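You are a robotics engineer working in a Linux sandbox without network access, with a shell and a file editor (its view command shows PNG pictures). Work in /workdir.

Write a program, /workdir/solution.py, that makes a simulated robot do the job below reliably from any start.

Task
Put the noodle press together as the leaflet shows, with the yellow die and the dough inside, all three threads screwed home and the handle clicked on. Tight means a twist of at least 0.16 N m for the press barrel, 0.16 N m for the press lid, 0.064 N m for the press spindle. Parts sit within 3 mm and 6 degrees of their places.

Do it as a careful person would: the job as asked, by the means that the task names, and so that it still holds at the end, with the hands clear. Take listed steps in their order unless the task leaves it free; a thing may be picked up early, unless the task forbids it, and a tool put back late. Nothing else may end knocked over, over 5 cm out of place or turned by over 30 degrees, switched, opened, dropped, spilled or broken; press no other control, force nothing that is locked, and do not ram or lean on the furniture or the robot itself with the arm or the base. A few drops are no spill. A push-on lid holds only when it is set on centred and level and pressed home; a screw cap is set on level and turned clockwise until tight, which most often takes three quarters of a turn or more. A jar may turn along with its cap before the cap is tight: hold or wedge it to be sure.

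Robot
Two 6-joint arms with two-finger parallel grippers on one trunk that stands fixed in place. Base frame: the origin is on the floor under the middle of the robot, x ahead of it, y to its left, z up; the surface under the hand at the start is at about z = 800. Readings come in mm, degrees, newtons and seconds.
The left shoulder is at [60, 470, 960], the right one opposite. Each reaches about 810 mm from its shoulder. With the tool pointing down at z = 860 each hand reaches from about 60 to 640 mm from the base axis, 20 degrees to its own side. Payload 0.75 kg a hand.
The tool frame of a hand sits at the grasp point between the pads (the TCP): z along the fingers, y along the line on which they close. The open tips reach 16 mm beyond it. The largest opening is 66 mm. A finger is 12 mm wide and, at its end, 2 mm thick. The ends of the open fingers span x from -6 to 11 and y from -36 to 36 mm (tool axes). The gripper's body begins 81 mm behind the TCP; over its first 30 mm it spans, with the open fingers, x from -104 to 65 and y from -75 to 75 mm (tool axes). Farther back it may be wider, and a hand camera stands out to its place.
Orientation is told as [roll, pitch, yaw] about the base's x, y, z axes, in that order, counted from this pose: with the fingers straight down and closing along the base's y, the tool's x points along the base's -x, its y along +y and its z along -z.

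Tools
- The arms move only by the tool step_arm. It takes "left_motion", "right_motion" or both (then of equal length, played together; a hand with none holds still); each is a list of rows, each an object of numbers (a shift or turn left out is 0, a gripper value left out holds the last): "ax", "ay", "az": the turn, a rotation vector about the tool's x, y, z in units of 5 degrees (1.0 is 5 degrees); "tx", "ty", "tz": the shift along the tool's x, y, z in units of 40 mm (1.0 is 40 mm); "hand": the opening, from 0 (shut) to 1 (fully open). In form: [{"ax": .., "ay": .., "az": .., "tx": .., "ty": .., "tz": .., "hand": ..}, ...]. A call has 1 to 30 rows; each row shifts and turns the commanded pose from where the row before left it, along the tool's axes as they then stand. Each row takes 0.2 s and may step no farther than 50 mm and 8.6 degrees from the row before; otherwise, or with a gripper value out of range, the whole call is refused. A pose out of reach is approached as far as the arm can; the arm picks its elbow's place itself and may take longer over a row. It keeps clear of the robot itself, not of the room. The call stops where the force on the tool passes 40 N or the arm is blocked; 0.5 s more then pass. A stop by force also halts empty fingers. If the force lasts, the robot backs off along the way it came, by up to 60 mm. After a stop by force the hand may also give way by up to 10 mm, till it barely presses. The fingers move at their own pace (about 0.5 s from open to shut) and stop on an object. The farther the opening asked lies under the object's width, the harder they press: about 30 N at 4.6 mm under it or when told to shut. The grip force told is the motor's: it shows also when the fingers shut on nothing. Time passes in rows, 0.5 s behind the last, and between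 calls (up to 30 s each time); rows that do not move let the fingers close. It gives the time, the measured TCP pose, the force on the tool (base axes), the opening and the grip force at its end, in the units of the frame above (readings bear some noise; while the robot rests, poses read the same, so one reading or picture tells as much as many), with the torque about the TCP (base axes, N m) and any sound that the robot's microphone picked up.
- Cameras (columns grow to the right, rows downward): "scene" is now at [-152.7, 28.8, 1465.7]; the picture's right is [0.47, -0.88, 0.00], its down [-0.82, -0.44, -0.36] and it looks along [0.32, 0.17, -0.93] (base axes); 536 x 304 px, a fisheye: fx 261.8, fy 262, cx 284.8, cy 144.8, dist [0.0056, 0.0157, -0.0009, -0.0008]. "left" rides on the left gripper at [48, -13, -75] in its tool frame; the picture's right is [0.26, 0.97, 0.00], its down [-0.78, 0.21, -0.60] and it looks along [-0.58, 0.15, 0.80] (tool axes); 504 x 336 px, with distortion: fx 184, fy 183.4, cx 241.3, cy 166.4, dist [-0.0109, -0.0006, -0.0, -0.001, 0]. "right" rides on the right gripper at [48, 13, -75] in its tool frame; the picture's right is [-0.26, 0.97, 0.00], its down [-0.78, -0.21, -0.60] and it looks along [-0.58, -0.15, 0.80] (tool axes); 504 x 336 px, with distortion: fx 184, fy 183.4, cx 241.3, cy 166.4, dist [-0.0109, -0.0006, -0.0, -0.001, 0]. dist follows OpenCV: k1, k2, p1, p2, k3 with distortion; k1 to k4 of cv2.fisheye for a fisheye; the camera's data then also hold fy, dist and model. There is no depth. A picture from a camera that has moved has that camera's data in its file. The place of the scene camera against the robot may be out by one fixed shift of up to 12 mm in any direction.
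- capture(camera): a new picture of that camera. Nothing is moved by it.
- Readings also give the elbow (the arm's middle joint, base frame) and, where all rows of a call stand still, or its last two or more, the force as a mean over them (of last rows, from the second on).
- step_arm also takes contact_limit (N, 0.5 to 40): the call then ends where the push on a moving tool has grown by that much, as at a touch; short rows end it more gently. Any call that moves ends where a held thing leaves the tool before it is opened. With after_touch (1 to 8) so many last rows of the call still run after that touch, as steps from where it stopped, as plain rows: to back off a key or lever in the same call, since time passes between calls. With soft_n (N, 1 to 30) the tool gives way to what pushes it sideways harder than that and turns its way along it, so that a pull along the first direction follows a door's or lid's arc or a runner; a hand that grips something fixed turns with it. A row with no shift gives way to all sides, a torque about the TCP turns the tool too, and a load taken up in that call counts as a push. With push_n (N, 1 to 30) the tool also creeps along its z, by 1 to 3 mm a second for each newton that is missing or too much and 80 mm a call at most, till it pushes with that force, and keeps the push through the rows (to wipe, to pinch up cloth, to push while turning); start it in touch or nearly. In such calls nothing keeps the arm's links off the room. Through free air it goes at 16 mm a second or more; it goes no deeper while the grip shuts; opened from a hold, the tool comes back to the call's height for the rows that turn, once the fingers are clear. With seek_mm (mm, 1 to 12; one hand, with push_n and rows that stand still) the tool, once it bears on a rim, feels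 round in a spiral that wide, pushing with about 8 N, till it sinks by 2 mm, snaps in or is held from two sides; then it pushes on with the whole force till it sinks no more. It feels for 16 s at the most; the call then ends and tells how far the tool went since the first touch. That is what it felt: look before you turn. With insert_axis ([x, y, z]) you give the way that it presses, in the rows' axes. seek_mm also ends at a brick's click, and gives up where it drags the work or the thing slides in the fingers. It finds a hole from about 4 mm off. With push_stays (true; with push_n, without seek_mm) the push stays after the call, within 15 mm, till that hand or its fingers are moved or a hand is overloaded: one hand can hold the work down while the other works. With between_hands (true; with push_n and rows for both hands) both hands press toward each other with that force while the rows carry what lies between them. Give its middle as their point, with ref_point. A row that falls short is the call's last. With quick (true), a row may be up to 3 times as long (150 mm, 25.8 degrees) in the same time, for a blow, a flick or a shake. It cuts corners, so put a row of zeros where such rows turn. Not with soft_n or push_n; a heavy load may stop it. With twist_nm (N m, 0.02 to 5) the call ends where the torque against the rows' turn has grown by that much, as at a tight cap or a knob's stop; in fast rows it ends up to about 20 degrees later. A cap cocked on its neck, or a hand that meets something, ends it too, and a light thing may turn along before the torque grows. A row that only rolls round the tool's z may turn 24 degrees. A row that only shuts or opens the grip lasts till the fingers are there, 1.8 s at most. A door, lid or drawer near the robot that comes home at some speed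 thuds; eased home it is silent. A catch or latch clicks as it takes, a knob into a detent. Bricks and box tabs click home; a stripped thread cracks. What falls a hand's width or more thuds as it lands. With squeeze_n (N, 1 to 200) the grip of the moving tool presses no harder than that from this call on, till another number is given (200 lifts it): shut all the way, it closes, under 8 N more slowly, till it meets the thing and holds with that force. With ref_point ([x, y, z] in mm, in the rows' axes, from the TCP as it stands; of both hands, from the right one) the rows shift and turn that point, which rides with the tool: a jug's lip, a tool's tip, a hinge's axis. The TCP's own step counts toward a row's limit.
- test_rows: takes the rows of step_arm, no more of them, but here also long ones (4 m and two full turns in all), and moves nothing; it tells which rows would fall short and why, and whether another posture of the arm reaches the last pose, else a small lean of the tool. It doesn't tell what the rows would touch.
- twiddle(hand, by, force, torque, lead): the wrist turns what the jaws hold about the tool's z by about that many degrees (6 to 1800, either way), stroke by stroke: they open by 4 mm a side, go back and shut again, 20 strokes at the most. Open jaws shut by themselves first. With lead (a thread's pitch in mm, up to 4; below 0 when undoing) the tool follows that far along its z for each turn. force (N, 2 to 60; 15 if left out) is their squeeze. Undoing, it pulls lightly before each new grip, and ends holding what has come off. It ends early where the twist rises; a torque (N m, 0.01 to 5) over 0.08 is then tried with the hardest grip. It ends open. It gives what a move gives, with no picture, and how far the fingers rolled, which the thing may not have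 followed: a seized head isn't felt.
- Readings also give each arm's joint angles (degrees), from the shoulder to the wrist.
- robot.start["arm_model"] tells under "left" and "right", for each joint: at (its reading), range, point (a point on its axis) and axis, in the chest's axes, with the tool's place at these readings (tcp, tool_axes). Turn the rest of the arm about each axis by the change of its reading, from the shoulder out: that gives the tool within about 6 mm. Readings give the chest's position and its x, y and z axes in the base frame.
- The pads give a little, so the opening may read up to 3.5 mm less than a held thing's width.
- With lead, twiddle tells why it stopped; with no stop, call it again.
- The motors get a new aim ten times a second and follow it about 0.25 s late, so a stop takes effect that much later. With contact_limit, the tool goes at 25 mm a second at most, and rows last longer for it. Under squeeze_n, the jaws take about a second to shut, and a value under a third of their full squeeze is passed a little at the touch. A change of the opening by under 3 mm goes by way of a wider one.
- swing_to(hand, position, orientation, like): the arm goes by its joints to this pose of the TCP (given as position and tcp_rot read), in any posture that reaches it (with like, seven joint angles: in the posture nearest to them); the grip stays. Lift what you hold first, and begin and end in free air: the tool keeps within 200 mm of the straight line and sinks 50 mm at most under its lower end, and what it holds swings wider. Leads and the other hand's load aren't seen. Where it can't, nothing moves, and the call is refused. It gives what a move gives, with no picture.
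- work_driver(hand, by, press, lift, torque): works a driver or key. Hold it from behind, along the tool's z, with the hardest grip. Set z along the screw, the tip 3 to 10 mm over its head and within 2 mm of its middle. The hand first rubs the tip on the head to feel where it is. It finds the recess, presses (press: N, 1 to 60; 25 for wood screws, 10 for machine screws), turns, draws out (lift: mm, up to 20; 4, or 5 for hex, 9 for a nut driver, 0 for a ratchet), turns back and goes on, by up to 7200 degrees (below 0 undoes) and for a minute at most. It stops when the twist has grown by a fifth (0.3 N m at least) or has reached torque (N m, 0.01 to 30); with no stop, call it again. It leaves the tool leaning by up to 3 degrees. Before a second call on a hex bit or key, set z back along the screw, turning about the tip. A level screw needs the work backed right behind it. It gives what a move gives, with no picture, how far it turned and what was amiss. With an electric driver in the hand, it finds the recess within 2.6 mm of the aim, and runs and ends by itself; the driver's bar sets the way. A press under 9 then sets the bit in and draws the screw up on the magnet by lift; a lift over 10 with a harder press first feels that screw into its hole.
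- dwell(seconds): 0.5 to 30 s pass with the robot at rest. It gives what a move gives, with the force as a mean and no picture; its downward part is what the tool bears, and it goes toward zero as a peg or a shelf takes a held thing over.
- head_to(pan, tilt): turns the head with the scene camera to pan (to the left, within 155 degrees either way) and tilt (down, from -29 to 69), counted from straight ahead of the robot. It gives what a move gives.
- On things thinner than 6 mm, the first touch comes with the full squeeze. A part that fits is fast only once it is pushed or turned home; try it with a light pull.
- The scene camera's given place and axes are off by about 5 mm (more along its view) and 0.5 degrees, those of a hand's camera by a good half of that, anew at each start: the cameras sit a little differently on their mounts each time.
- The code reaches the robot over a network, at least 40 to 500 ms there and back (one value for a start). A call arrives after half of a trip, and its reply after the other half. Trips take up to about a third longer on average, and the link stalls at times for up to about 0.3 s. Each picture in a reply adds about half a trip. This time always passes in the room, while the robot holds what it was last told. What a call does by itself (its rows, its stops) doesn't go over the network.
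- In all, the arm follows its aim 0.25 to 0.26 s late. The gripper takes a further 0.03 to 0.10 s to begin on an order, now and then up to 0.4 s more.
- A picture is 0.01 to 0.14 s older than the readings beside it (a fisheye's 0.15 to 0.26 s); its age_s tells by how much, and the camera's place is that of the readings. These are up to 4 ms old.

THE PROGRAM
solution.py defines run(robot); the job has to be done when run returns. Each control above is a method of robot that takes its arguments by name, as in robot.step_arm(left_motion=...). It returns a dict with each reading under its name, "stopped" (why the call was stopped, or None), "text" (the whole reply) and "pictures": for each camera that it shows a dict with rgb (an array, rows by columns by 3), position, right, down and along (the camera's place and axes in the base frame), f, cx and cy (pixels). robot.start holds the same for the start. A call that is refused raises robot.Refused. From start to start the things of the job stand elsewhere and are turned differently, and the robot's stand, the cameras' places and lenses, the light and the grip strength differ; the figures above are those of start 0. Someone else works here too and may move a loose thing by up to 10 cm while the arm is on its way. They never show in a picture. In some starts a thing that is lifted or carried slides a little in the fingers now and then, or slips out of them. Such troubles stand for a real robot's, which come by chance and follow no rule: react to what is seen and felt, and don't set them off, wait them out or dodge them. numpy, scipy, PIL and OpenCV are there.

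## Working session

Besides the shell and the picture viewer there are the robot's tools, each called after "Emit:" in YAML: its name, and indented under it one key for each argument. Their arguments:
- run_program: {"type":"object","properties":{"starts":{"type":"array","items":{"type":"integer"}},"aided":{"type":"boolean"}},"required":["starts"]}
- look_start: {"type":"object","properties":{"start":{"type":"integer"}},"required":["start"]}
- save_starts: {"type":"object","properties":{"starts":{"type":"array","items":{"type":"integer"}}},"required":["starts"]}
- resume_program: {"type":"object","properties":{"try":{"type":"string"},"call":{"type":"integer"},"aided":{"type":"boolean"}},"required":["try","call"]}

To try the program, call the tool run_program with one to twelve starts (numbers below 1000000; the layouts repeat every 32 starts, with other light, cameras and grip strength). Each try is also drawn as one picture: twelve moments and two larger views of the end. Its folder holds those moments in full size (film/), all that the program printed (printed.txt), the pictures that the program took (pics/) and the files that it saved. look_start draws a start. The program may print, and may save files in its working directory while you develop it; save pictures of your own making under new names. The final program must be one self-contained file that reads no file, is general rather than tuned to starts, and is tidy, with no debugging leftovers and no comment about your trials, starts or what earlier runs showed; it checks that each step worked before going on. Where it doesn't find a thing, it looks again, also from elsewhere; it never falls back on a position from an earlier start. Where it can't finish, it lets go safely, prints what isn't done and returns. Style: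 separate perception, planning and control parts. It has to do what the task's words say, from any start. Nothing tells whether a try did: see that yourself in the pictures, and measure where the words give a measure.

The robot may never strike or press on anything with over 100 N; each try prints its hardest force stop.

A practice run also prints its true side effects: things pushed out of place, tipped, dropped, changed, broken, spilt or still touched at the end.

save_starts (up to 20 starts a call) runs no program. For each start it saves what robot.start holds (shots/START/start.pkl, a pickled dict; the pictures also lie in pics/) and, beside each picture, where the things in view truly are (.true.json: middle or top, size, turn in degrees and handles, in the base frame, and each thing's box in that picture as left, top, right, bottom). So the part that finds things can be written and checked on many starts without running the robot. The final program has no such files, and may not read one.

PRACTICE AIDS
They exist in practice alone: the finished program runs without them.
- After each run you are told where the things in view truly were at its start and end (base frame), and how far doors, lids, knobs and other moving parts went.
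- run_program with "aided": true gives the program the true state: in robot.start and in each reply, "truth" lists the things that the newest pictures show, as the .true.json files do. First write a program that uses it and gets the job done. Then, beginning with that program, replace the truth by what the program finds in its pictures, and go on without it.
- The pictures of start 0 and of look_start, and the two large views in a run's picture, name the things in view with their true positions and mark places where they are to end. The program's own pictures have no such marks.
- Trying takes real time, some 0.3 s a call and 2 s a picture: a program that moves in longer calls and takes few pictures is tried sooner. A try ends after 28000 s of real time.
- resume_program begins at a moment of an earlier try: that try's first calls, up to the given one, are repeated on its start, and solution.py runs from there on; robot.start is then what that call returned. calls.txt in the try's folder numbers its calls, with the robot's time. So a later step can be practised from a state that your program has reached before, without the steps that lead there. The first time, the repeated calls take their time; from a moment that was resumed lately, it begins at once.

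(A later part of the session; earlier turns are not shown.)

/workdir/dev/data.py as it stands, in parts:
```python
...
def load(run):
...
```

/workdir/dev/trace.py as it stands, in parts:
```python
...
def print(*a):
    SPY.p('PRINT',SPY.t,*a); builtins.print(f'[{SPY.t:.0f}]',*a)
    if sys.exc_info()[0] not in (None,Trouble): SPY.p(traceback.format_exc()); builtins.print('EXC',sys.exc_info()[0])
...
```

```bash
cd /workdir && cat src/g_job.py
```

```text
# ======================================================================================
# The job
# ======================================================================================

CROSS = np.array([(1, 0), (-1, 0), (0, 1), (0, -1)])


class Job:
    """Goes through the leaflet, checks each step, and tries it again if it failed."""
    ATTEMPTS = 10

    def __init__(self, robot):
        self.robot, self.body = robot, Body(robot)
        self.scene, self.calibration = self.body.scene, self.body.calibration
        self.planner = Planner(self.scene, {side: hand.reach for side, hand in self.body.hands.items()})
        self.done = []
        self.troubled = False

    def work(self):
        if self.attempt("survey", self.body.survey):
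            for step in STEPS:
                if not self.attempt(step.part.name, self.carry_out, step):
                    break
                self.done.append(step)
        self.attempt("clearing the hands", self.let_go)

    def attempt(self, name, action, *arguments):
        """Tries an action till it works; whatever goes wrong, the hands back off before anything else is done."""
        left = self.ATTEMPTS
        while left > 0:
            try:
                if self.troubled:
                    self.troubled = False
                    self.recover()
                action(*arguments)
                return True
            except Exception as trouble:
                print(f"{name}: {trouble}")
                self.troubled = True
                left -= 3 if isinstance(trouble, Missing) else 1
        return False

    def recover(self):
        """Notes what was lost from the hands and backs them off."""
        reply = self.robot.dwell(seconds=0.5)
        for hand in sorted(map(self.body.hands.get, sorted(self.body.out)), key=lambda hand: hand.load is not None):
            hand.read(reply)
            if hand.load and hand.opening < 3:
                self.scene.note_loss(hand.load.part, hand.tool @ hand.load.pose)
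                hand.load = None
            if hand.load:
                hand.withdraw(30 * Z)
            else:
                hand.withdraw(-30 * hand.tool[:3, 2])
                hand.open_to(MAX_OPENING)

    def let_go(self):
        hand = self.body.busy_hand()
        if hand.load:
            self.put_down(hand)
        self.body.park()

    def carry_out(self, step):
        hand = self.body.busy_hand()
        if step.part not in self.scene.fitted:
            if not hand.load:
                self.make_room(step)
                hand = self.fetch(step)
                if step.part in (DIE, LID, SPINDLE):        # the last chance before a thread; the part may have been in the way
                    self.make_room(step, gain=4)
            if changes_hands(step.part, inv(hand.load.pose)):
                hand = self.hand_over(step, self.body.hand(hand.side))
            self.set_on(step, self.body.hand(hand.side))
        self.check_seat(step, hand)
        if step.thread:
            self.screw(step)
        if step.part is HANDLE and not any(hand.snapped for hand in self.body.hands.values()):
            self.click(step)

    # ---- fetching ----

    def fetch(self, step):
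        """Gets a part into a hand that can set it on, if need be by way of a better place on the counter."""
        part, searched = step.part, False
        for _ in range(7):
            if part not in self.scene.places:
                self.body.search(part)
            hand = self.body.hand("left" if part.middle(self.scene.places[part])[1] > -20 else "right")
            views = self.body.inspect(hand, part)
            if not views:
                continue
            cost, grasp, direct = self.planner.fetching(step)
            if cost > 9 and not searched:
                self.body.search(part)
                searched = True
            elif grasp is None:
                self.planner.stuck.add(part)
                raise Trouble("there is no way to grasp it")
            else:
                hand = self.body.hand(grasp.side)
                self.take(hand, part, grasp, views)
                del self.scene.places[part]
                hand.withdraw(50 * Z)
                self.check_load(hand, hand.look())
                if direct or changes_hands(part, grasp.grip.tool):
                    return hand
                self.put_down(hand)
        raise Trouble("it does not get into the hand as it should")

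    def hand_over(self, step, giver):
        """Passes a part that is held from below to the other hand, which takes it from above; gives that hand."""
        giver.load.refusals += 1
        if giver.load.refusals > 3 or not (plan := self.planner.handing(step, giver.side, giver.load)):
            self.put_down(giver)
            raise Trouble("the other hand cannot take it")
        tool, grasp = plan
        taker = self.body.hands[grasp.side]
        self.body.reach(giver, tool)
        self.check_load(giver, giver.look())
        grasp.where = giver.tool @ giver.load.pose @ grasp.where
        self.body.out.add(taker.side)
        self.body.reach(taker, grasp.tool @ shift(z=-OUTLOOK))
        view = taker.look()
        grasp.where = find_close_by(view, step.part, grasp.where).pose
        self.take(taker, step.part, grasp, [view])
        self.release(giver)
        self.check_load(self.body.hand(taker.side), taker.look())
        return taker

    def take(self, hand, part, grasp, views):
        screens = self.scene.things(part)
        hand.open_to(grasp.opening)
        self.body.reach(hand, grasp.tool @ shift(z=-self.planner.standoff(grasp)))
        view = hand.look()
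        near = find_close_by(view, part, grasp.where, screens)
        if near.score < part.sure:
            self.planner.blocked.append(grasp.tool)
            raise Trouble("it is no longer where it was")
        fit = refine(views + [view], part.solids, near.pose, (5, 5, 5, 4, 4, 4), (3, 2, 1.5, 1, 0.8), screens, slack=3)
        grasp.where = levelled(part, fit.pose)
        if not hand.approach(grasp.tool, 4.5 if tilt(grasp.where) < 60 else 6):
            self.planner.blocked.append(grasp.tool)
            raise Trouble("the fingers met something on the way to it")
        self.scene.elusive.add(part)
        self.close_on(hand, grasp)
        self.scene.elusive.remove(part)
        held = inv(hand.tool) @ grasp.where
        hand.load = Load(part, shift(y=-(held @ grasp.grip.tool @ PINCH)[1, 3]) @ held, grasp.grip.width, grasp.where)

    def close_on(self, hand, grasp):
        hand.open_to(0)
        if not -5 < hand.opening - grasp.grip.width < 3:
            self.planner.blocked.append(grasp.tool)
            hand.open_to(grasp.opening)
            raise Trouble("the fingers did not close on it as they should")

    def check_load(self, hand, view):
        """Makes sure that the part is still in the hand, and sees how it sits there."""
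        if hand.opening < 3:
            raise Trouble("it slipped out of the fingers")
        fit = refit_held(view, hand.load.part, hand.tool, hand.load.pose, self.scene.things())
        if fit.score > 0.25:
            hand.load.pose = fit.pose

    def release(self, hand):
        hand.open_to(hand.load.width + 6)
        hand.load = None
        hand.withdraw(-STANDOFF * hand.tool[:3, 2])

    def put_down(self, hand):
        load = hand.load
        where = self.planner.resting_place(hand.side, load)
        self.body.reach(hand, shift(z=30) @ where @ inv(load.pose))
        self.check_load(hand, hand.look())
        self.planner.relayed.append((load.part, where[:3, 3]))
        if self.lower(hand, where, 12, -26) < -18:
            raise Trouble("there is nothing to put it down on")
        self.scene.places[load.part] = hand.tool @ load.pose
        self.release(hand)

    def lower(self, hand, where, free, end, within=np.inf):
        """Brings the held part down till it touches, from free to end above a pose, centred over it to within that much.

        Gives how high above that pose it ends.
        """
        def miss():
            return (hand.tool @ hand.load.pose - where)[:3, 3]

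        def tool(height):
            return pose(where[:3, 2] * height) @ where @ inv(hand.load.pose)

        for _ in range(4):
            hand.slide(tool(free), 6)
            hand.load.caught |= hand.force[2] < -10
            if hand.load.caught or norm(np.cross(miss(), where[:3, 2])) < within:
                break
        hand.feel(tool(end), -where[:3, 2], 4)
        if hand.opening < 3:
            raise Trouble("it slipped out of the fingers")
        return miss()[2]

    # ---- setting on ----

    def sight(self, hand, refit=True):
        """Looks at the press, and at the part in the hand if there is one; gives the press's fit."""
        view = hand.look()
        self.calibration.loosen_stand(0.7, 0.3)
        if hand.load and refit:
            self.check_load(hand, view)
        return self.body.sight_press(hand, view)

    def come_to(self, hand, tool_at):
        """Brings the hand to tool_at(the press's pose), by way of a good look at the press; gives that pose."""
        tool = tool_at(self.scene.stand)
        for outlook in islice(self.planner.outlooks(hand.side, tool, hand.opening, hand.load), 3):
            if self.body.go(hand, hand.reach.joints(outlook)) and (press := self.sight(hand)).score:
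                if not np.allclose(outlook, tool):
                    self.body.reach(hand, tool_at(press.pose))
                    press = self.sight(hand)
                return press.pose
        self.body.find_stand()
        raise Trouble("the press is not where it was")

    def line_up(self, step, hand):
        """Holds the part over the press; gives the press's pose and the part's turn against it."""
        load = hand.load
        for _ in range(3):
            stand, held = self.scene.stand, load.pose
            _, where = self.planner.setting_on(hand.side, step, inv(held), load.width)
            if where is None:
                self.put_down(hand)
                raise Trouble("it cannot be set on the way it is held")
            spin = pose(rotation=inv(stand) @ where)
            seat = self.come_to(hand, lambda press: press @ shift(z=step.hover) @ spin @ inv(load.pose))
            if norm(seat[:3, 3] - stand[:3, 3]) < 12 and angle_between(held[:3, 2], load.pose[:3, 2]) < 8:
                hand.slide(seat @ shift(z=step.rim + 9) @ spin @ inv(load.pose), 8, rest=1)
                return self.sight(hand, refit=not step.inside).pose, spin
        raise Trouble("it does not line up with the press")

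    def set_on(self, step, hand):
        seat, spin = self.line_up(step, hand)
        if not (self.find_hole if step.shallow else self.insert)(step, hand, seat, spin):
            hand.load.refusals += 1
            if hand.load.refusals > 1:      # it may sit otherwise in the fingers than it looks
                hand.withdraw(30 * Z)
                self.put_down(hand)
            raise Trouble("it does not go on")
        self.scene.fitted[step.part] = shift(z=step.rest) @ spin
        self.release(hand)

    def probe(self, step, hand, target, aim, end):
        """Lowers the part by touch, aimed ahead of and beside a pose; gives the press's pose and the part's on it."""
        sideways = unit(hand.tool[:3, 1] * [1, 1, 0])
        self.lower(hand, pose(aim[0] * np.cross(sideways, Z) + aim[1] * sideways) @ target, step.rim + 4, end, 0.9)
        return self.seen_on(step, hand)

    def seen_on(self, step, hand):
        seat = self.sight(hand, refit=not step.inside).pose
        return seat, inv(seat) @ hand.tool @ hand.load.pose

    def insert(self, step, hand, seat, spin):
        """If the part lands on the rim, it is aimed anew, then a little beside, and at last it feels round."""
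        lowest = self.planner.lowest_level(step, seat @ spin, inv(hand.load.pose), hand.load.width)
        for attempt, aim in enumerate([(0, 0)] * 2 + (2.5 * CROSS).tolist() + [None, (0, 0)]):
            if aim is None:
                hand.press(4, seek_mm=6)
                seat, where = self.seen_on(step, hand)
            else:
                seat, where = self.probe(step, hand, seat @ spin, aim, lowest - 6 * (lowest <= step.rest))
            if step.has_gone_on(where, attempt):
                if step.inside and where[2, 3] < lowest - 1.5:
                    hand.withdraw((lowest - where[2, 3]) * Z)
                return True
        return False

    def find_hole(self, step, hand, seat, spin):
        """For a part that goes on too little to see it: it has to get lower than on the rim, or catch in its thread."""
        def level(q):
            return (self.calibration.tool(hand.side, q) @ PINCH)[2, 3]

        on_rim, depth = None, step.rim - step.rest
        for attempt, aim in enumerate([(0, 0)] * 2 + (1.6 * CROSS).tolist() + [(0, 0)] + (3 * CROSS).tolist()):
            for _ in range(2 if on_rim is None else 0):
                seat, where = self.probe(step, hand, seat @ spin, (0, 8), step.rest - 7)
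                on_rim = hand.touch
                if where[2, 3] < step.rim + 2:
                    break
            seat, where = self.probe(step, hand, seat @ spin, aim, step.rest - 7)
            drop = level(on_rim) - level(hand.touch)
            sunk = hand.load.caught or drop > max(0.75 * depth - 0.2 * attempt, 1.6)
            if sunk and norm(where[:2, 3]) < 5 and where[2, 3] > step.rest - 5.5:
                return True
            if drop > -0.8:     # else friction stopped it in the air
                on_rim = hand.touch if drop < 0.8 else None
        return False

    def measure(self, step, hand):
        """The fit of a part on the press, in the stand's frame; if it looks amiss, it is looked at from elsewhere."""
        target, views = apply(self.scene.stand, (step.rim + step.part.height / 3) * Z), []
        for distance in (0, 170, 220):
            view = self.body.view(hand, target, distance, 15 if step.inside else 50, views[1:]) if distance else hand.look()
            if view is not None:
                views.append(view)
                self.calibration.loosen_stand(0.7, 0.5)
                fit = self.scene.find_on_press(step, view, self.body.sight_press(hand, view).pose)
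                if step.holds(fit):
                    break
        return fit

    def check_seat(self, step, hand):
        """Makes sure that a part sits centred and upright on the press; gives its level."""
        fit = self.measure(step, hand)
        if not step.holds(fit):
            self.scene.places[step.part] = self.scene.stand @ fit.pose
            del self.scene.fitted[step.part]
            raise Trouble("it does not sit right on the press")
        self.scene.fitted[step.part] = shift(z=fit.pose[2, 3]) @ turn(Z, heading(fit.pose[:3, 0]))
        return fit.pose[2, 3]

    # ---- fastening ----

    def screw(self, step):
        """Runs a part down its thread till it binds and tightens it slowly; it has to be home by then."""
        part, thread, hand = step.part, step.thread, self.body.hand("left")
        sunk = self.scene.fitted[part][2, 3] < step.home + 3
        bound = self.turn(step, hand, part.grips[0], 8.4, thread.binding)
        if part is BARREL and sunk and not bound:       # only its wrong end slips over the thread
            self.scene.places[part] = part.upended(self.scene.stand @ self.scene.fitted.pop(part))
            raise Trouble("it is upside down")
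        if not (bound and self.turn(step, hand, thread.wrench, 1, thread.tight)):
            raise Trouble("it does not get tight")
        fit = self.measure(step, hand)
        if (fit.pose if step.holds(fit) else self.scene.fitted[part])[2, 3] > step.home + 0.8 * thread.pitch:
            raise Trouble("it binds before it is home")
        self.scene.fitted[part] = shift(z=step.home)
        self.scene.fast.append(part)

    def turn(self, step, hand, grip, pace, twist):
        """Turns a part stroke by stroke, at pace degrees a row; True if it met that twist."""
        grasp = self.planner.turning(step.part, grip)
        if grasp is None:
            raise Trouble("the hand does not get over it to turn it")
        self.reach_round(hand, grasp)
        for _ in range(10):
            self.centre(step, hand, grasp)
            self.close_on(hand, grasp)
            hand.bear_down(2)
            turned = hand.roll(30 * pace, pace, step.thread.pitch, twist_nm=twist)
            bound = "torque" in str(hand.reply["stopped"])
            hand.open_to(grasp.opening)
            grasp.where = shift(z=-step.thread.pitch * turned / 360) @ grasp.where
            self.scene.fitted[step.part] = shift(z=np.clip(grasp.where[2, 3] - COUNTER, step.home, step.rest))
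            if bound:
                break
            hand.roll(-turned)
        hand.withdraw(STANDOFF * Z)
        self.calibration.loosen_stand(1.5, 1.5)
        return bound

    def centre(self, step, hand, grasp):
        """Brings the open fingers evenly round a part on its thread."""
        grasp.where = self.scene.track(step.part, hand.look(), grasp.where)
        if grasp.where is None:
            raise Trouble("it is not between the fingers")
        for _ in range(3):
            if norm(offset(grasp.tool, hand.tool)[:3] / [1, 1, 2]) > 1:
                hand.slide(grasp.tool, 4)

    def click(self, step):
        top = self.scene.stand @ shift(z=self.scene.fitted[HANDLE][2, 3] + HANDLE.height)
        _, (side, tool) = self.planner.pressing(top)
        hand, on_stand = self.body.hand(side), inv(self.scene.stand) @ tool
        hand.open_to(0)
        tool = self.come_to(hand, lambda press: shift(z=25) @ press @ on_stand) @ on_stand
        hand.slide(shift(z=8) @ tool, 8)
        hand.slide(shift(z=-4) @ tool, 4, contact_limit=4)
        for force in (10, 18, 28):
            hand.press(force, rows=8)
            if hand.snapped:
                break
        hand.withdraw(35 * Z)
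        hand.open_to(MAX_OPENING)
        if self.check_seat(step, hand) > step.home + 2:
            raise Trouble("it has not clicked on")

    def make_room(self, step, gain=1.5):
        """Slides the press with a free hand to where the arms work clearly better on it, or off a part that it covers."""
        handhold = BARREL if BARREL in self.scene.fast else STAND
        sides = [side for side, hand in self.body.hands.items() if not hand.load]
        for _ in range(2):
            if step.part is BARREL or not (plan := self.planner.dragging(handhold, sides, gain)):
                break
            grasp, way = plan
            hand = self.body.hand(grasp.side)
            self.reach_round(hand, grasp)
            self.close_on(hand, grasp)
            self.calibration.set_stand(pose(hand.drag(way)) @ self.scene.stand, 5, 4)
            hand.open_to(grasp.opening)
            hand.withdraw(-STANDOFF * hand.tool[:3, 2])
            if not self.sight(hand).score:
                self.body.calibrate(hand)

    def reach_round(self, hand, grasp):
        """Brings the open fingers round a part of the press."""
        on_stand = inv(self.scene.stand) @ grasp.where

        def poised(press):
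            grasp.where = press @ on_stand
            return grasp.tool @ shift(z=-self.planner.standoff(grasp))

        hand.open_to(grasp.opening)
        grasp.where = self.come_to(hand, poised) @ on_stand
        if not hand.approach(grasp.tool):
            raise Trouble("the fingers met something on the way to it")


def run(robot):
    job = Job(robot)
    job.work()
    missing = [step.part.name for step in STEPS if step not in job.done]
    print("Not done: " + ", ".join(missing) if missing else "The press is put together.")
```

```bash
cd /workdir && sed -n 315,360p src/e_planning.py; sed -n 470,520p src/e_planning.py; sed -n 355,430p src/f_control.py; head -130 runs/039_start1017/calls.txt | cut -c1-170
```

```text
        """How deep a part can be brought before the fingers, about to open, come near the press."""
        points = apply(inv(self.scene.stand) @ where @ tool, gripper_skin(2 * round(min(width + 5, MAX_OPENING) / 2)))
        level = step.rim - 4
        while level > step.rest and clearance(points + Z * (level - 1 + COUNTER - where[2, 3]), self.scene.landmark()).min() > 1.5:
            level -= 1
        return max(level, step.rest)

    def direct(self, step):
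        """The best grasp with which a part can be set on at once, and its cost."""
        return self.grasp(step.part, lambda side, grip: self.setting_on(side, step, grip.tool, grip.width)[0])

    def rests(self, part):
        """Level spots from which the left hand can take a part well, with their costs."""
        ground, things, reach = self.scene.ground, self.scene.things(part), self.reaches["left"]
        radius = max(18, *(solid.radius for solid in part.solids))
        spots = ground.level_spots(radius + 4)
        spots = spots[np.linalg.norm((spots - reach.arm.shoulder)[:, :2], axis=1) < 720]
        free = np.min([clearance(spots + Z * height, things) for height in (5, 35, 66)], 0) - radius
        options = []
        for spot, gap in zip(spots[free > 15], free[free > 15]):
            level, bearing = part.grips[0].tool[2, 3], heading(spot - reach.arm.shoulder)
            tools = {lean: pose(spot + Z * level, aimed(bearing, lean)) for lean in (0, 20, 40)}
            cost = min(0.6 * reach.effort(tool, tool @ shift(z=-STANDOFF)) + lean / 20 for lean, tool in tools.items())
            cost += ramp(gap, 55, 15) + ramp(spot[0] - ground.edge, 110, 35) + norm(spot - self.scene.stand[:3, 3]) / 500
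            options.append((cost + sum(4 for other, used in self.relayed if other is part and norm(used - spot) < 45), spot))
        chosen = []
        for cost, spot in sorted(options, key=lambda option: option[0]):
            if np.isfinite(cost) and all(norm(spot - other) > 45 for _, other in chosen):
                chosen.append((cost, spot))
        return chosen

    def onward(self, step):
        """What it costs at best to take a part from where it is put down and set it on, and a function for what a pose adds."""
        part, things = step.part, self.scene.things(step.part)
        ways = [(grip.cost + self.setting_on(side, step, grip.tool, grip.width)[0], (reach, grip))
                for (side, reach), grip in product(self.reaches.items(), part.grips[:5])]
        least = min(12, *(cost for cost, _ in ways))

        def fetching(reach, grip, seats):
            tools = [seat @ grip.tool for seat in seats]
            return cheapest([(0.6 * reach.effort(tool, tool @ shift(z=-STANDOFF)), tool) for tool in tools],
                            lambda tool: reach.crowding(tool, min(grip.width + 18, MAX_OPENING), things, lambda points: COUNTER))[0]

        @lru_cache(maxsize=None)
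        def taking(x, y, bearing):
            seats = [shift(x, y, COUNTER) @ turn(Z, bearing) @ spin for spin in self.TURNS[::12 if part is HANDLE else 2]]
    def hemming(self, part, ways):
        """How much more the stand, slid by each of the ways, would hinder taking a loose part up."""
        points = apply(self.scene.places[part], part.skin[::4]) - np.vstack([0 * Z, ways])[:, None]
        points = np.abs(apply(inv(self.scene.stand), points)[..., :2])
        beside, under = (np.linalg.norm((points - half).clip(0), axis=2).min(1) for half in ((85, 72), (50, 40)))
        costs = 1.5 * ramp(beside, 45, 15) + 2.5 * ramp(beside, 15, 0) + 15 * ramp(under, 15, 0)
        return 2 * (costs[1:] - costs[0]) if part in self.stuck else (costs[1:] - costs[0]).clip(0)

    def dragging(self, handhold, sides, gain):
        """A grasp on the press and a free way to slide it that is worth that gain, or None.

        The fingers should close along the way: a round thing that is pulled across them slips out.
        """
        stand, ground, others = self.scene.stand, self.scene.ground, self.scene.others(*self.scene.fitted)
        ways = np.array(tiles((-180, 100), (-100, 220), 5, 0))
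        costs = self.site_cost(stand[:3, 3] + ways) - self.site_cost(stand[:3, 3]) + np.linalg.norm(ways, axis=1) / 200
        costs += sum(self.hemming(part, ways) for part in PARTS if part in self.scene.places)
        ways, costs = ways[costs < -gain], costs[costs < -gain]
        feet = STAND.skin[STAND.skin[:, 2] < 1]
        overhang = 22.0 * (np.abs(feet[:, 1]) > 40)
        feet, skin = apply(stand, feet), apply(stand, STAND.skin[::2])
        shares = np.linspace(0, 1, 9)
        rooms = ground.room(feet + shares[:, None, None, None] * ways[:, None], overhang).min(2)
        free = (rooms >= np.minimum(rooms[0], 6)).all(0)
        costs += ramp(ground.room(feet + ways[:, None]).min(1), 8, -16)

        def crowding(grasp, way, things):
            return 0.3 * self.reaches[grasp.side].crowding(pose(way) @ grasp.tool, grasp.opening, things, lambda points: COUNTER)

        holds = []
        for side, spin, grip in product(sides if free.any() else (), self.TURNS, HANDHOLDS[handhold]):
            grasp = Grasp(side, stand @ spin, grip)
            effort = self.reaches[side].effort(grasp.tool, grasp.tool @ shift(z=-STANDOFF))
            if np.isfinite(effort):
                holds.append((0.3 * (grip.cost + effort) + crowding(grasp, 0 * Z, self.scene.things()), grasp))

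        @lru_cache(maxsize=None)
        def best_grasp(index):
            way = ways[index]
            gaps = [clearance(skin + share * way, others).min() for share in shares]
            if min(gaps) < min(gaps[0], 8):
                return np.inf, None
            return cheapest([(cost + 2 * (1 - (unit(way) @ grasp.tool[:3, 1]) ** 2), grasp) for cost, grasp in holds],
                            lambda grasp: crowding(grasp, 1.2 * way, others))

        cost, index = cheapest(list(zip(costs[free], np.flatnonzero(free))), lambda index: best_grasp(index)[0])
        return (best_grasp(index)[1], ways[index]) if cost < 1 - gain else None
        if sightings < 2:
            raise Trouble(f"the {hand.side} hand's camera does not find the stand")
        return shots

    def survey(self):
        """Finds the stand, calibrates the arms on it, maps the counter and finds the things on it."""
        scene, head = self.scene, self.find_stand()
        first = scene.stand[:3, 3]
        leaflet = find_large(head, LEAFLET, tiles((400, 800), (200, 700), 100, COUNTER), 50, scene.things())
        if leaflet.score > LEAFLET.sure:
            scene.places[LEAFLET] = leaflet.pose
        shots = {side: self.overview(self.hand(side)) + self.calibrate(self.hands[side]) for side in self.SIDES}
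        for side in self.SIDES:
            for view, q in shots[side]:
                view.move(self.calibration.camera(side, q))
        views = [view for side in self.SIDES for view, _ in shots[side]]
        if norm(scene.stand[:3, 3] - first) < 28:
            self.head_shift = pose(scene.stand[:3, 3] - first)
            head.move(self.head_shift @ head.camera)
            scene.places = {part: self.head_shift @ where for part, where in scene.places.items()}
        scene.ground = Ground(views, scene.things(), scene.stand)
        wide = [view for side in self.SIDES for view, _ in shots[side][:4]]
        self.look_for(PARTS, [head] + wide, [head] + views)
        scene.take_stock([HOLDER], [head], [head] + views)

    def sweep(self):
        """Slanting views from nearer by, all along the counter; each sweep takes them from other places."""
        views, (aside, slant) = [], next(self.sweeps)
        for side, ys in (("right", (-330, -110)), ("left", (110, 330, 530))):
            hand = self.hand(side)
            for y, ahead in product(ys, (80, 260)):
                target = np.array([self.scene.ground.edge + ahead, y + aside, COUNTER + 40])
                views += filter(None, [self.view(hand, target, 290, slant, views[-1:])])
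        return views

    def look_for(self, parts, searched, views):
        """Finds the parts in the views, and those that they do not show in a sweep."""
        self.scene.take_stock(parts, searched, views)
        if missing := [part for part in parts if part not in self.scene.places]:
            nearer = self.sweep()
            self.scene.take_stock(missing, nearer, views + nearer)

    def search(self, part):
        """Looks for a part all over the counter, and brings the map up to date."""
        views = [self.head_view()] + [view for side in self.SIDES for view, _ in self.overview(self.hand(side))]
        self.look_for([part], views, views)
        self.scene.ground.renew(Ground(views[1:], self.scene.things(), self.scene.stand))
        if part not in self.scene.places:
            raise Missing(f"the {part.name} is not to be seen")

    def inspect(self, hand, part):
        """Looks closely at a loose part from two sides; gives the views, or None if it is not where it was."""
        scene, views = self.scene, []
        where = scene.places[part]
        middle, screens = part.middle(where), scene.things(part)
        for distance in (230, 180):
            views += filter(None, [self.view(hand, middle, distance, earlier=views, screens=screens)])
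        if not views:
            raise Trouble(f"the camera does not get near the {part.name}")
        for level, reach in ((max(part.lowest(where), COUNTER), 60), (COUNTER + BOARD / 2, 110)):
            fit = examine(part, views, np.r_[middle[:2], level], reach, screens, guesses=[where])
            if fit.score > part.sure and scene.possible(part, fit.pose):
                scene.places[part] = settled(part, fit.pose)
                if part is DIE and plug_on_top(views[-1], fit.pose):
                    scene.places[part] = part.overturned(scene.places[part])
                if part is PISTON and part in scene.elusive:        # its stem hardly shows against its disc
                    scene.places[part] = scene.ground.way_up(part, scene.places[part])
                if part is BARREL and self.mistaken_end(hand, views, where):
                    scene.places[part] = part.upended(scene.places[part])
                return views if norm(part.middle(fit.pose) - middle) < 35 else None
        del scene.places[part]
        scene.misses.append((part, middle))
        return None

    def mistaken_end(self, hand, views, before):
        """Whether the barrel's thread is at its other end. Lying, it is looked at till that is plain; standing, it is as before."""
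1 1.8 s dwell
2 2.2 s capture
3 2.8 s capture
4 6.8 s step_arm
5 10.6 s step_arm
6 12.4 s head_to
7 13.9 s dwell
8 14.3 s capture
9 21.7 s step_arm
10 22.1 s capture
11 25.0 s step_arm
12 25.5 s capture
13 29.1 s step_arm
14 29.6 s capture
15 32.3 s step_arm
16 32.7 s capture
17 36.2 s step_arm
18 36.7 s capture
19 42.0 s step_arm
20 42.4 s capture
21 48.4 s step_arm
22 48.8 s capture
23 56.9 s step_arm
24 60.1 s step_arm
25 60.5 s capture
26 65.7 s step_arm
27 66.2 s capture
28 71.5 s step_arm
29 73.8 s step_arm
30 74.2 s capture
31 77.1 s step_arm
32 77.5 s capture
33 81.1 s step_arm
34 81.5 s capture
35 84.4 s step_arm
36 84.9 s capture
37 88.1 s step_arm
38 88.6 s capture
39 95.3 s step_arm
40 95.9 s capture
41 100.5 s step_arm
42 101.0 s capture
43 106.7 s step_arm
44 107.2 s capture
45 115.5 s step_arm
46 116.0 s capture
47 147.3 s step_arm
48 150.5 s step_arm
49 150.9 s capture
50 155.5 s step_arm
51 156.1 s capture
52 160.8 s step_arm
53 161.2 s capture
54 166.1 s step_arm
55 166.5 s capture
56 168.4 s step_arm
57 169.6 s step_arm
58 172.0 s step_arm
59 173.6 s step_arm
60 175.0 s step_arm
61 176.8 s step_arm
62 180.4 s step_arm
63 181.8 s step_arm
64 183.1 s step_arm
65 184.5 s step_arm
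66 186.2 s step_arm
67 186.7 s capture
68 190.8 s step_arm
69 191.2 s capture
70 196.9 s step_arm
71 197.4 s capture
72 213.8 s step_arm
73 221.3 s step_arm
74 224.5 s step_arm
75 224.9 s capture
76 226.7 s step_arm
77 228.2 s step_arm
78 230.4 s step_arm
79 232.3 s step_arm
80 234.1 s step_arm
81 236.1 s step_arm
82 238.1 s step_arm
83 238.5 s capture
84 244.9 s step_arm
85 245.4 s capture
86 247.5 s step_arm
87 248.0 s capture
88 249.7 s step_arm
89 250.8 s step_arm
90 251.9 s step_arm
91 253.1 s step_arm
92 255.2 s step_arm
93 256.4 s step_arm
94 258.0 s step_arm
95 259.3 s step_arm
96 260.4 s step_arm
97 260.9 s capture
98 262.7 s step_arm
99 264.5 s step_arm
100 264.9 s capture
101 269.9 s step_arm
102 273.9 s step_arm
103 274.4 s capture
104 282.1 s step_arm
105 282.6 s capture
106 288.4 s step_arm
107 292.4 s step_arm
108 292.8 s capture
109 294.6 s step_arm
110 296.0 s step_arm
111 298.1 s step_arm
112 299.4 s step_arm
113 300.7 s step_arm
114 302.5 s step_arm
115 304.5 s step_arm
116 304.9 s capture
117 311.8 s step_arm
118 312.2 s capture
119 314.3 s step_arm
120 314.7 s capture
121 316.4 s step_arm
122 317.6 s step_arm
123 320.3 s step_arm
124 321.5 s step_arm
125 322.7 s step_arm
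126 323.1 s capture
127 325.8 s step_arm
128 327.6 s step_arm
129 328.0 s capture
130 334.6 s step_arm
```

View /workdir/runs/039_start1017/film.png

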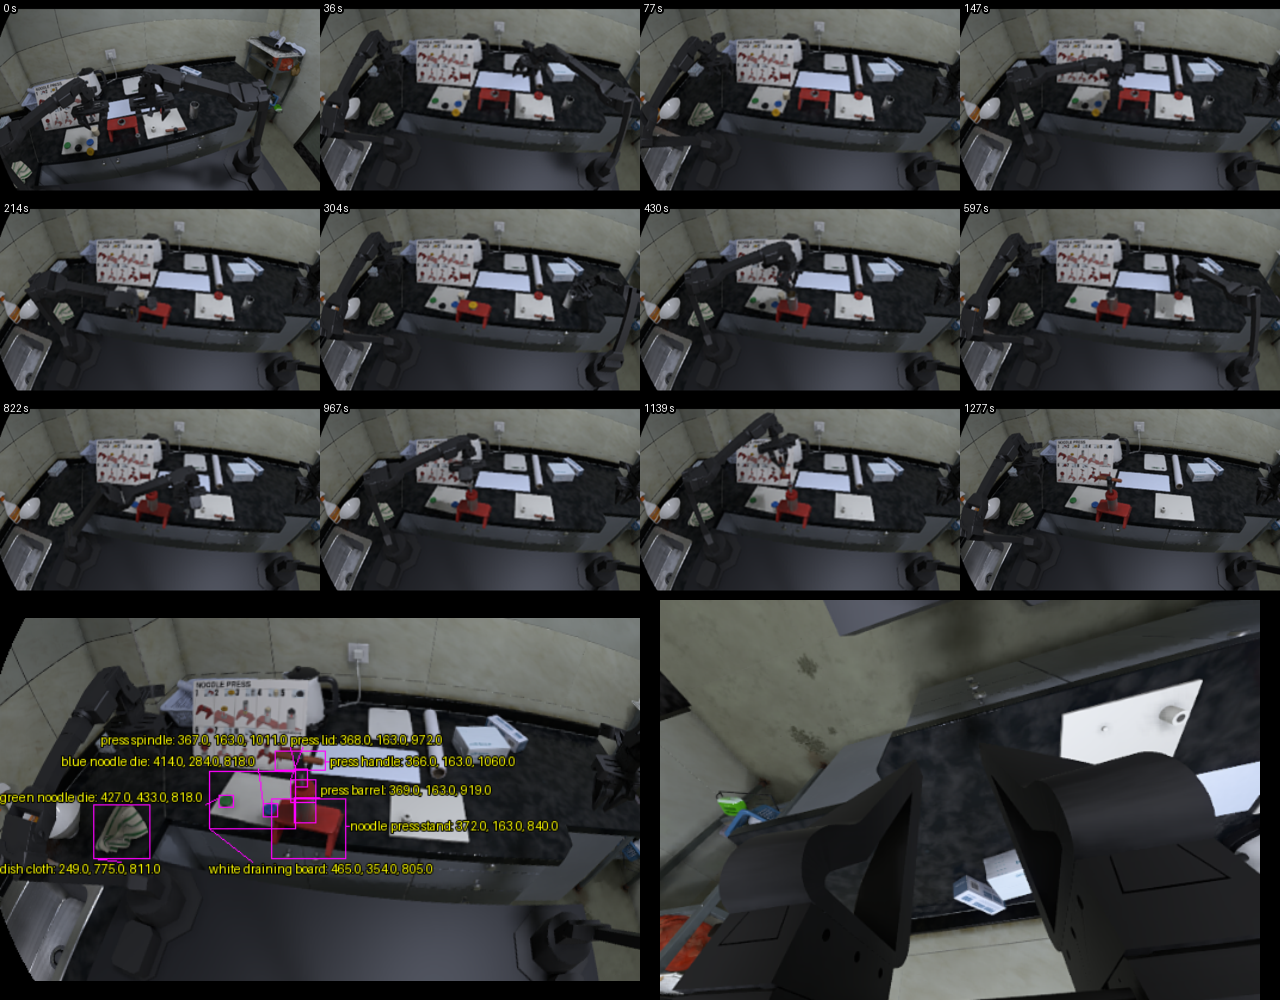

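```bash
cd /workdir && ls runs/039_start1017/pics | head -100 | tr '\n' ' '; cat dev/pp.py | head -40; cat dev/t6.py | head -50
```

```text
000_left.json 000_left.png 000_right.json 000_right.png 000_scene.json 000_scene.png 002_right.json 002_right.png 003_left.json 003_left.png 010_scene.json 010_scene.png 013_right.json 013_right.png 015_right.json 015_right.png 018_right.json 018_right.png 020_right.json 020_right.png 023_right.json 023_right.png 026_right.json 026_right.png 029_right.json 029_right.png 033_right.json 033_right.png 036_right.json 036_right.png 040_left.json 040_left.png 043_left.json 043_left.png 045_left.json 045_left.png 048_left.json 048_left.png 050_left.json 050_left.png 053_left.json 053_left.png 056_left.json 056_left.png 059_left.json 059_left.png 062_left.json 062_left.png 066_left.json 066_left.png 069_left.json 069_left.png 071_left.json 071_left.png 074_left.json 074_left.png 088_left.json 088_left.png 090_left.json 090_left.png 093_left.json 093_left.png 098_left.json 098_left.png 107_left.json 107_left.png 110_left.json 110_left.png 112_left.json 112_left.png 123_left.json 123_left.png 126_left.json 126_left.png 130_right.json 130_right.png 132_right.json 132_right.png 136_right.json 136_right.png 145_right.json 145_right.png 147_right.json 147_right.png 149_right.json 149_right.png 156_right.json 156_right.png 159_right.json 159_right.png 164_left.json 164_left.png 170_left.json 170_left.png 179_left.json 179_left.png 186_left.json 186_left.png 192_left.json 192_left.png """pp.py RUN from to [step]: montage of a run's own pictures"""
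import sys,glob,cv2,numpy as np,os
fs=sorted(glob.glob(f'/workdir/runs/{sys.argv[1]}/pics/*.png')); a,b=int(sys.argv[2]),int(sys.argv[3]); st=int(sys.argv[4]) if len(sys.argv)>4 else 1
fs=fs[a:b if b else None:st]; ims=[]
for f in fs:
    im=cv2.resize(cv2.imread(f),(336,224),interpolation=cv2.INTER_AREA); im=(255*(im/255.)**.75).astype(np.uint8)
    cv2.putText(im,os.path.basename(f)[:-4],(4,16),0,.5,(0,255,255),1); ims.append(im)
while len(ims)%4: ims.append(0*ims[0])
cv2.imwrite('/workdir/dev/m.png',np.vstack([np.hstack(ims[i:i+4]) for i in range(0,len(ims),4)]))
from sh import *
def scene_of(run,i):
    d=sorted(glob.glob(f'/workdir/runs/{run}*'))[0]; S=shots(run); C=pickle.load(open(d+'/cal.pkl','rb'))
    arms={h:Arm(h,C['start']) for h in('left','right')}; cal=Calibration(arms,C['mounts']); cal.state=C['state']; s=S[i]
    cal.set_stand(s['stand'],1,1); sc=Scene(cal); P={**PART,'leaflet':LEAFLET,'holder':HOLDER}
    sc.places={P[n]:w for n,w in s['places'].items()}; sc.fitted={P[n]:w for n,w in s['fitted'].items()}; sc.fast=[P[n] for n in s['fast']]
    g=sc.ground=Ground.__new__(Ground); g.__dict__.update(C['ground']); g.edge=max(g.edge,192); g.bright[g.XS<g.edge+8]=0; g.__dict__.pop('rooms',0)
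    if hasattr(g,'plains'): g.plain=g.plains>0
    if not hasattr(g,'plain'):
        k=next(i for i,s in enumerate(S) if 'die' in s.get('places',{}))
        vs=[View(s['pic'],cal.camera(s['cam'],s['q']),placed(fingers(s['opening']),cal.tool(s['cam'],s['q']))) for s in S[:k] if 'q' in s]
        sc.ground=Ground(vs,placed(STAND.solids,S[k]['stand'])+placed(LEAFLET.solids,S[k]['places']['leaflet']),S[k]['stand'])
    return sc,Planner(sc,{h:Reach(h,cal) for h in arms}),S
def G(g): return 'none' if g is None else f"{g.side} w{g.grip.width} lean{tilt(g.grip.tool@DOWN):.0f} tool-tilt{tilt(g.tool@DOWN):.0f} hd{heading(g.tool[:3,2]):.0f}"
if __name__=='__main__':
    for r in('023_start12','023_start14','023_start17'):
        sc,pl,S=scene_of(r,21)
        for h in(STAND,BARREL):
            t=time.process_time(); p=pl.dragging(h); print(r,sc.stand[:2,3],pl.site_cost(sc.stand[:3,3]),p and (G(p[0]),p[1],pl.site_cost(sc.stand[:3,3]+p[1])),time.process_time()-t)
    sc,pl,S=scene_of('023_start13',84); t=time.process_time(); c,g=pl.relay(HANDLE); print(c,G(g),time.process_time()-t)
    c,w=pl.putting_down(g.side,HANDLE,g.grip.tool,24,pl.rests(HANDLE)); print(c,w[:3,3],tilt(w),heading(w[:3,0])); sc.places[HANDLE]=w; c,g=pl.direct(STEPS[-1]); print(c,G(g))
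```

```bash
cd /workdir && python3 dev/pp.py 039_start1017 22 34 && for f in 069 071 074 088 090; do python3 -c "
import json;d=json.load(open('runs/039_start1017/pics/${f}_left.json'));print('$f',{k:d[k] for k in d if k in('position','along','t','age_s')})"; done; sed -n 40,200p runs/040_start1017/log.txt | cut -c1-200 | tail -40
```

```text
069 {'position': [557.3, 194.9, 988.8], 'along': [-0.094, -0.8931, -0.44], 'age_s': 0.04}
071 {'position': [526.4, 221.0, 984.0], 'along': [-0.1071, -0.8876, -0.448], 'age_s': 0.023}
074 {'position': [471.0, 208.6, 974.6], 'along': [-0.1725, -0.867, -0.4674], 'age_s': 0.029}
088 {'position': [391.2, 262.8, 971.0], 'along': [-0.1739, -0.8782, -0.4455], 'age_s': 0.03}
090 {'position': [367.2, 390.7, 1005.5], 'along': [0.1274, -0.7459, -0.6537], 'age_s': 0.039}
  #32 capture left 13
  #33 76.9 step {'left_mo': 11} [292.9, 168.3, 1148.9] [-1.1, -22.4, 0.6] F [-1.6, 2.0, -3.2] T [-0.1, -0.03, -0.02] o 66.1 0.0  
  #34 capture left 14
  #35 79.9 step {'left_mo': 7} [291.3, 169.8, 1150.1] [-1.4, 8.6, -0.3] F [-2.1, 3.5, -3.2] T [-0.04, -0.12, 0.05] o 66.1 0.1  
  #36 capture left 15
  #37 83.4 step {'left_mo': 8} [408.6, 101.4, 1065.2] [-12.8, -10.4, 7.1] F [0.3, -1.2, 1.1] T [0.05, 0.1, 0.02] o 66.1 0.0  
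  #38 capture left 16
find_press s0.90 sh1.00 d[ 13.1   8.9 -17.5  -0.3  -2.2   2.3] at[486.1  59.4] y87.1 T[479  63 841] t0 y-93 z0 
  #39 90.0 step {'left_mo': 21} [494.9, 143.2, 986.2] [25.9, 35.9, 115.5] F [0.2, 0.3, 1.8] T [0.05, 0.04, -0.01] o 66.1 0.0  
  #40 capture left 17
find_press s0.77 sh0.82 d[-3.  -1.2 -0.1  0.7  1.7  0.2] at[477.8  65.8] y88.0 T[479  63 841] t0 y-93 z0 
  #41 94.5 step {'left_mo': 11} [437.7, 51.6, 977.1] [-16.4, 2.3, 86.6] F [-3.4, 4.9, -0.8] T [0.0, 0.04, -0.02] o 66.1 0.0  
  #42 capture left 18
find_press s0.89 sh0.99 d[ 1.1 -0.8  1.6 -0.9 -0.8 -0.1] at[479.7  64.1] y87.8 T[479  63 841] t0 y-93 z0 
  #43 100.3 step {'left_mo': 17} [409.2, 55.0, 959.6] [-0.4, -31.8, 16.9] F [2.3, -6.2, 0.6] T [0.05, 0.1, 0.09] o 66.1 0.0  
  #44 capture left 19
find_press s0.90 sh0.87 d[ 0.5 -0.6  0.   0.2 -0.3  0. ] at[481.4  62.4] y87.8 T[479  63 841] t0 y-93 z0 
route 3 
  #45 108.3 step {'left_mo': 29} [450.6, 114.6, 973.1] [25.0, -18.7, -98.1] F [-0.1, 0.0, 1.7] T [0.05, 0.02, 0.03] o 66.1 0.1  
  #46 capture left 20
find_press s0.85 sh0.68 d[-0.5 -1.  -0.2 -0.5 -0.2 -0.5] at[481.7  61.9] y87.8 T[479  63 841] t0 y-93 z0 
__init__ edge 344.0 cpu1.1
find die s0.95 [363.1 265.1 812.3] t28 T[363 265 814] t29 y87 z-4 cpu1.0
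find lid s0.78 [ 557.6 -205.2  826.3] t1 T[ 554 -205  825] t0 y-127 z10 cpu2.1
find handle s0.54 [ 385.4 -221.1  824.2] t1 T[ 381 -220  826] t0 y-98 z10 cpu3.4
find barrel s0.65 [ 478.5 -366.7  850.1] t1 T[ 475 -368  850] t0 y135 z0 cpu3.2
find dough s0.81 [483.6 231.1 834. ] t1 T[483 231 835] t0 y-80 z10 cpu2.2
find piston s0.83 [397.9 342.6 822.5] t0 T[399 342 822] t0 y-162 z10 cpu2.7
find spindle s0.55 [366.8 -14.4 846.7] t1 T[365 -13 846] t0 y-3 z0 cpu8.4
find holder s0.41 [ 427.4 -105.1  823.8] t2  cpu1.5
  #47 capture left 21
dragging now 12.93 by [-77.5  42.5   0. ] 1.59 left w43.4 lean30 tool-tilt30 hd-107 across0.20 cpu0.5
END t 108.3 cpu 37.561659329
```

View /workdir/dev/m.png

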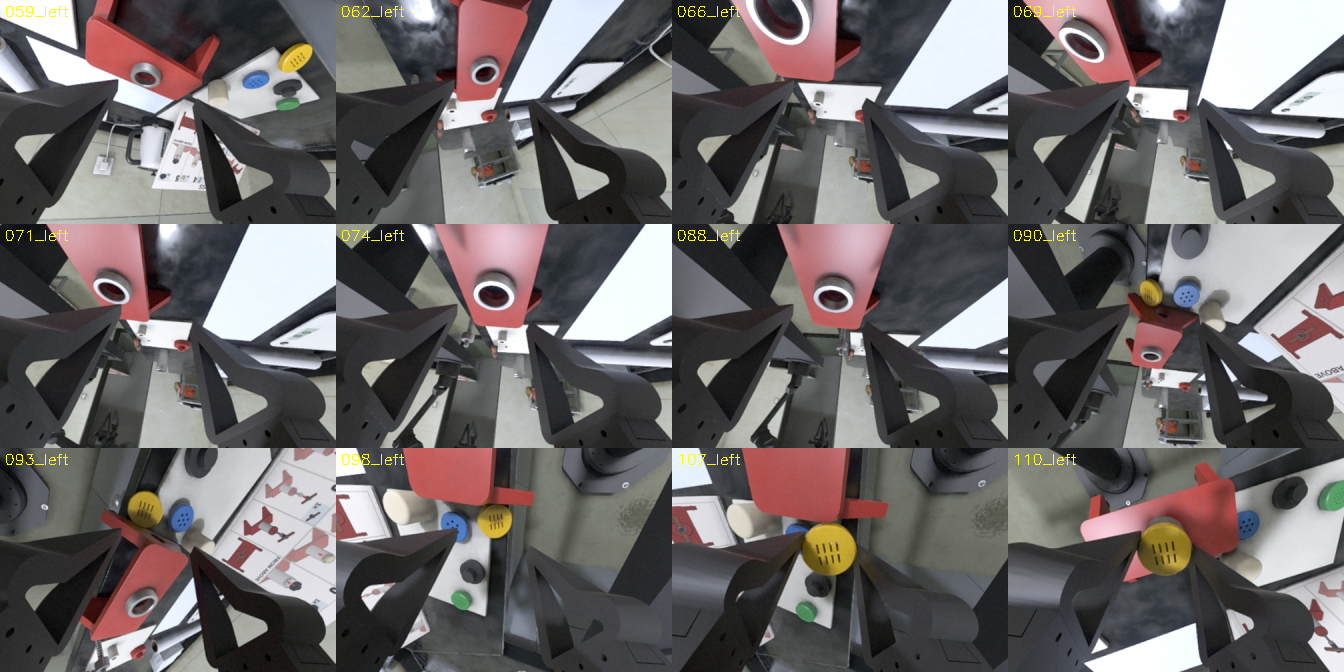

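```bash
cd /workdir/dev && sed -n 1,30p sh.py | cut -c1-220; grep -n "^class View" -A 32 ../src/c_vision.py; grep -n "^def find_large" -A 25 ../src/c_vision.py
```

```text
"""sh.py RUN i j k ... [raw] [z=half_mm]: shots with their fits -> dev/m.png"""
from lib import *
def unp(d):
    s=Solid.__new__(Solid); s.__dict__.update(d); return s
def shots(run): return pickle.load(open(sorted(glob.glob(f'/workdir/runs/{run}*'))[0]+'/shots.pkl','rb'))
def vw(s):
    if 'camera' not in s: return View(s['pic'],told_pose(s['pic']))
    return View(s['pic'],s['camera'],placed(fingers(s['opening']),s['tool']))
if __name__=='__main__':
    S=shots(sys.argv[1]); ims=[]; idx=[int(a) for a in sys.argv[2:] if a.lstrip('-').isdigit()]
    zoom=[float(a[2:]) for a in sys.argv if a.startswith('z=')]
    for i in idx:
        s=S[i]; v=vw(s); sc=1.25 if len(idx)>1 else 2.4
        M=np.array([[sc,0,sc/2-.5],[0,sc,sc/2-.5]]); size=(int(v.size[0]*sc),int(v.size[1]*sc))
        if zoom and s['fits']:
            n,sol,w=s['fits'][-1 if 'first' not in sys.argv else 0]; sol=[unp(d) for d in sol]
            c=apply(v.camera@w,np.mean([x.ball[0] for x in sol],0)); uv=v.project(c); k=200/(zoom[0]*v.focal[0]/norm(c-v.eye))
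            M=np.array([[k,0,200-k*uv[0]],[0,k,200-k*uv[1]]]); size=(400,400)
        im=cv2.warpAffine((255*(v.rgb/255.)**.7).astype(np.uint8),M,size,flags=cv2.INTER_CUBIC)
        if 'raw' not in sys.argv:
            for n,sol,w in s['fits']:
                l=outline(v,[unp(d) for d in sol],v.camera@w)
                for u,t in l.uv@M[:,:2].T+M[:,2]: cv2.circle(im,(int(u*16),int(t*16)),10,(0,255,255) if n=='press' else (0,255,0),-1,cv2.LINE_AA,4)
        cv2.putText(im,str(i),(4,16),0,.55,(255,255,0),1); ims.append(im)
    tile(ims,3 if zoom else 2 if len(ims)>1 else 1)
29:class View:
30-    """A picture, the best estimate of its camera's pose, and the things that stand in front of the scene."""
31-
32-    def __init__(self, picture, camera, screens=()):
33-        self.rgb = picture["rgb"]
34-        self.size = np.array(self.rgb.shape[1::-1])
35-        self.focal = np.array([picture["f"], picture.get("fy", picture["f"])])
36-        self.centre = np.array([picture["cx"], picture["cy"]])
37-        self.dist = np.array(picture["dist"], float)
38-        self.fisheye = picture["model"] == "fisheye"
39-        self.camera = camera
40-        self.screens = list(screens)
41-
42-    @property
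43-    def eye(self):
44-        return self.camera[:3, 3]
45-
46-    def move(self, camera):
47-        """Corrects the camera's pose; what rides with the camera goes along."""
48-        self.screens = placed(self.screens, camera @ inv(self.camera))
49-        self.camera = camera
50-
51-    def project(self, points):
52-        """Pixel positions of points in the base frame."""
53-        own = (np.asarray(points, float) - self.eye) @ self.camera[:3, :3]
54-        k = self.dist
55-        if self.fisheye:
56-            across = np.maximum(np.hypot(own[..., 0], own[..., 1]), 1e-9)
57-            angle = np.arctan2(across, own[..., 2])
58-            bent = angle * np.polyval([k[3], k[2], k[1], k[0], 1], angle ** 2)
59-            return own[..., :2] * (bent / across)[..., None] * self.focal + self.centre
60-        x, y = np.moveaxis(np.clip(own[..., :2] / np.maximum(own[..., 2:], 1.0), -3, 3), -1, 0)
61-        square = x * x + y * y
```

```bash
cd /workdir && cat runs/039_start1017/pics/074_left.json; echo; grep -n "def sight_press" -A 25 src/f_control.py; grep -n "def drag" -A 25 src/f_control.py; nproc
```

```text
{"position": [471.0, 208.6, 974.6], "right": [0.9844, -0.1356, -0.1118], "down": [0.0335, -0.4794, 0.8769], "along": [-0.1725, -0.867, -0.4674], "f": 184.0, "cx": 241.3, "cy": 166.4, "fy": 183.4, "dist": [-0.0109, -0.0006, -0.0, -0.001, 0], "model": "radial", "age_s": 0.029}
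316:    def sight_press(self, hand, view):
317-        """Finds the press in a hand's newest view and corrects the calibration by it.
318-
319-        Gives its fit; if it is not found, that is the known pose with no score.
320-        """
321-        calibration = self.calibration
322-        fit = self.scene.find_press(view, placed(hand.load.solids, hand.tool) if hand.load else [])
323-        seen = inv(view.camera) @ fit.pose
324-        if fit.score < STAND.sure:
325-            return Fit(self.scene.stand)
326-        if not calibration.observe(hand.side, hand.q, seen, fit.information):
327-            if fit.score < STAND.sure + 0.1 or fit.share < 0.3:
328-                return Fit(self.scene.stand)
329-            calibration.set_stand(fit.pose, 8, 4)
330-            calibration.loosen_arm(hand.side, 0.3)
331-            calibration.observe(hand.side, hand.q, seen, fit.information)
332-        view.move(calibration.camera(hand.side, hand.q))
333-        return Fit(calibration.weighed(view.camera @ seen, fit.information), fit.score)
334-
335-    def find_stand(self):
336-        """Looks for the stand with the head's camera; gives the view that shows it."""
337-        for pan in (8, -15, 30):
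338-            head = self.head_view(pan)
339-            stand = find_large(head, STAND, tiles((200, 650), (-300, 600), 150, COUNTER), 75)
340-            if stand.score > STAND.sure - 0.1:
341-                self.calibration.set_stand(stand.pose, 10, 4)
175:    def drag(self, way):
176-        """Slides what the hand holds along the counter, and then lets the arm's spring relax; gives how far it went."""
177-        start, asked, width = self.tool[:3, 3], np.zeros(3), self.opening
178-        for _ in range(4):
179-            left = (start + way - self.tool[:3, 3]) * [1, 1, 0]
180-            if norm(left) < 4:
181-                break
182-            if not self.slide(pose(left) @ self.tool, 8, rest=1) or self.opening < width - 3:
183-                return self.tool[:3, 3] - start
184-            asked += left
185-        went = (self.tool[:3, 3] - start) * [1, 1, 0]
186-        self.slide(pose(went - asked) @ self.tool, 8, rest=1)
187-        return went
188-
189-    def withdraw(self, way):
190-        """Backs off along a way (in the base frame), as far as the arm reaches."""
191-        for share in (1, 0.75, 0.5, 0.25):
192-            if self.reach.joints(pose(share * way) @ self.tool) is not None:
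193-                return self.slide(pose(share * way) @ self.tool, 15, rest=1)
194-        return False
195-
196-    def press(self, force, rows=2, **options):
197-        """Pushes straight down with that force."""
198-        self.call([STILL] * rows, push_n=force, insert_axis=(-self.tool[2, :3]).tolist(), **options)
199-        self.wound = np.zeros(6)
200-        return self.reply
2
```

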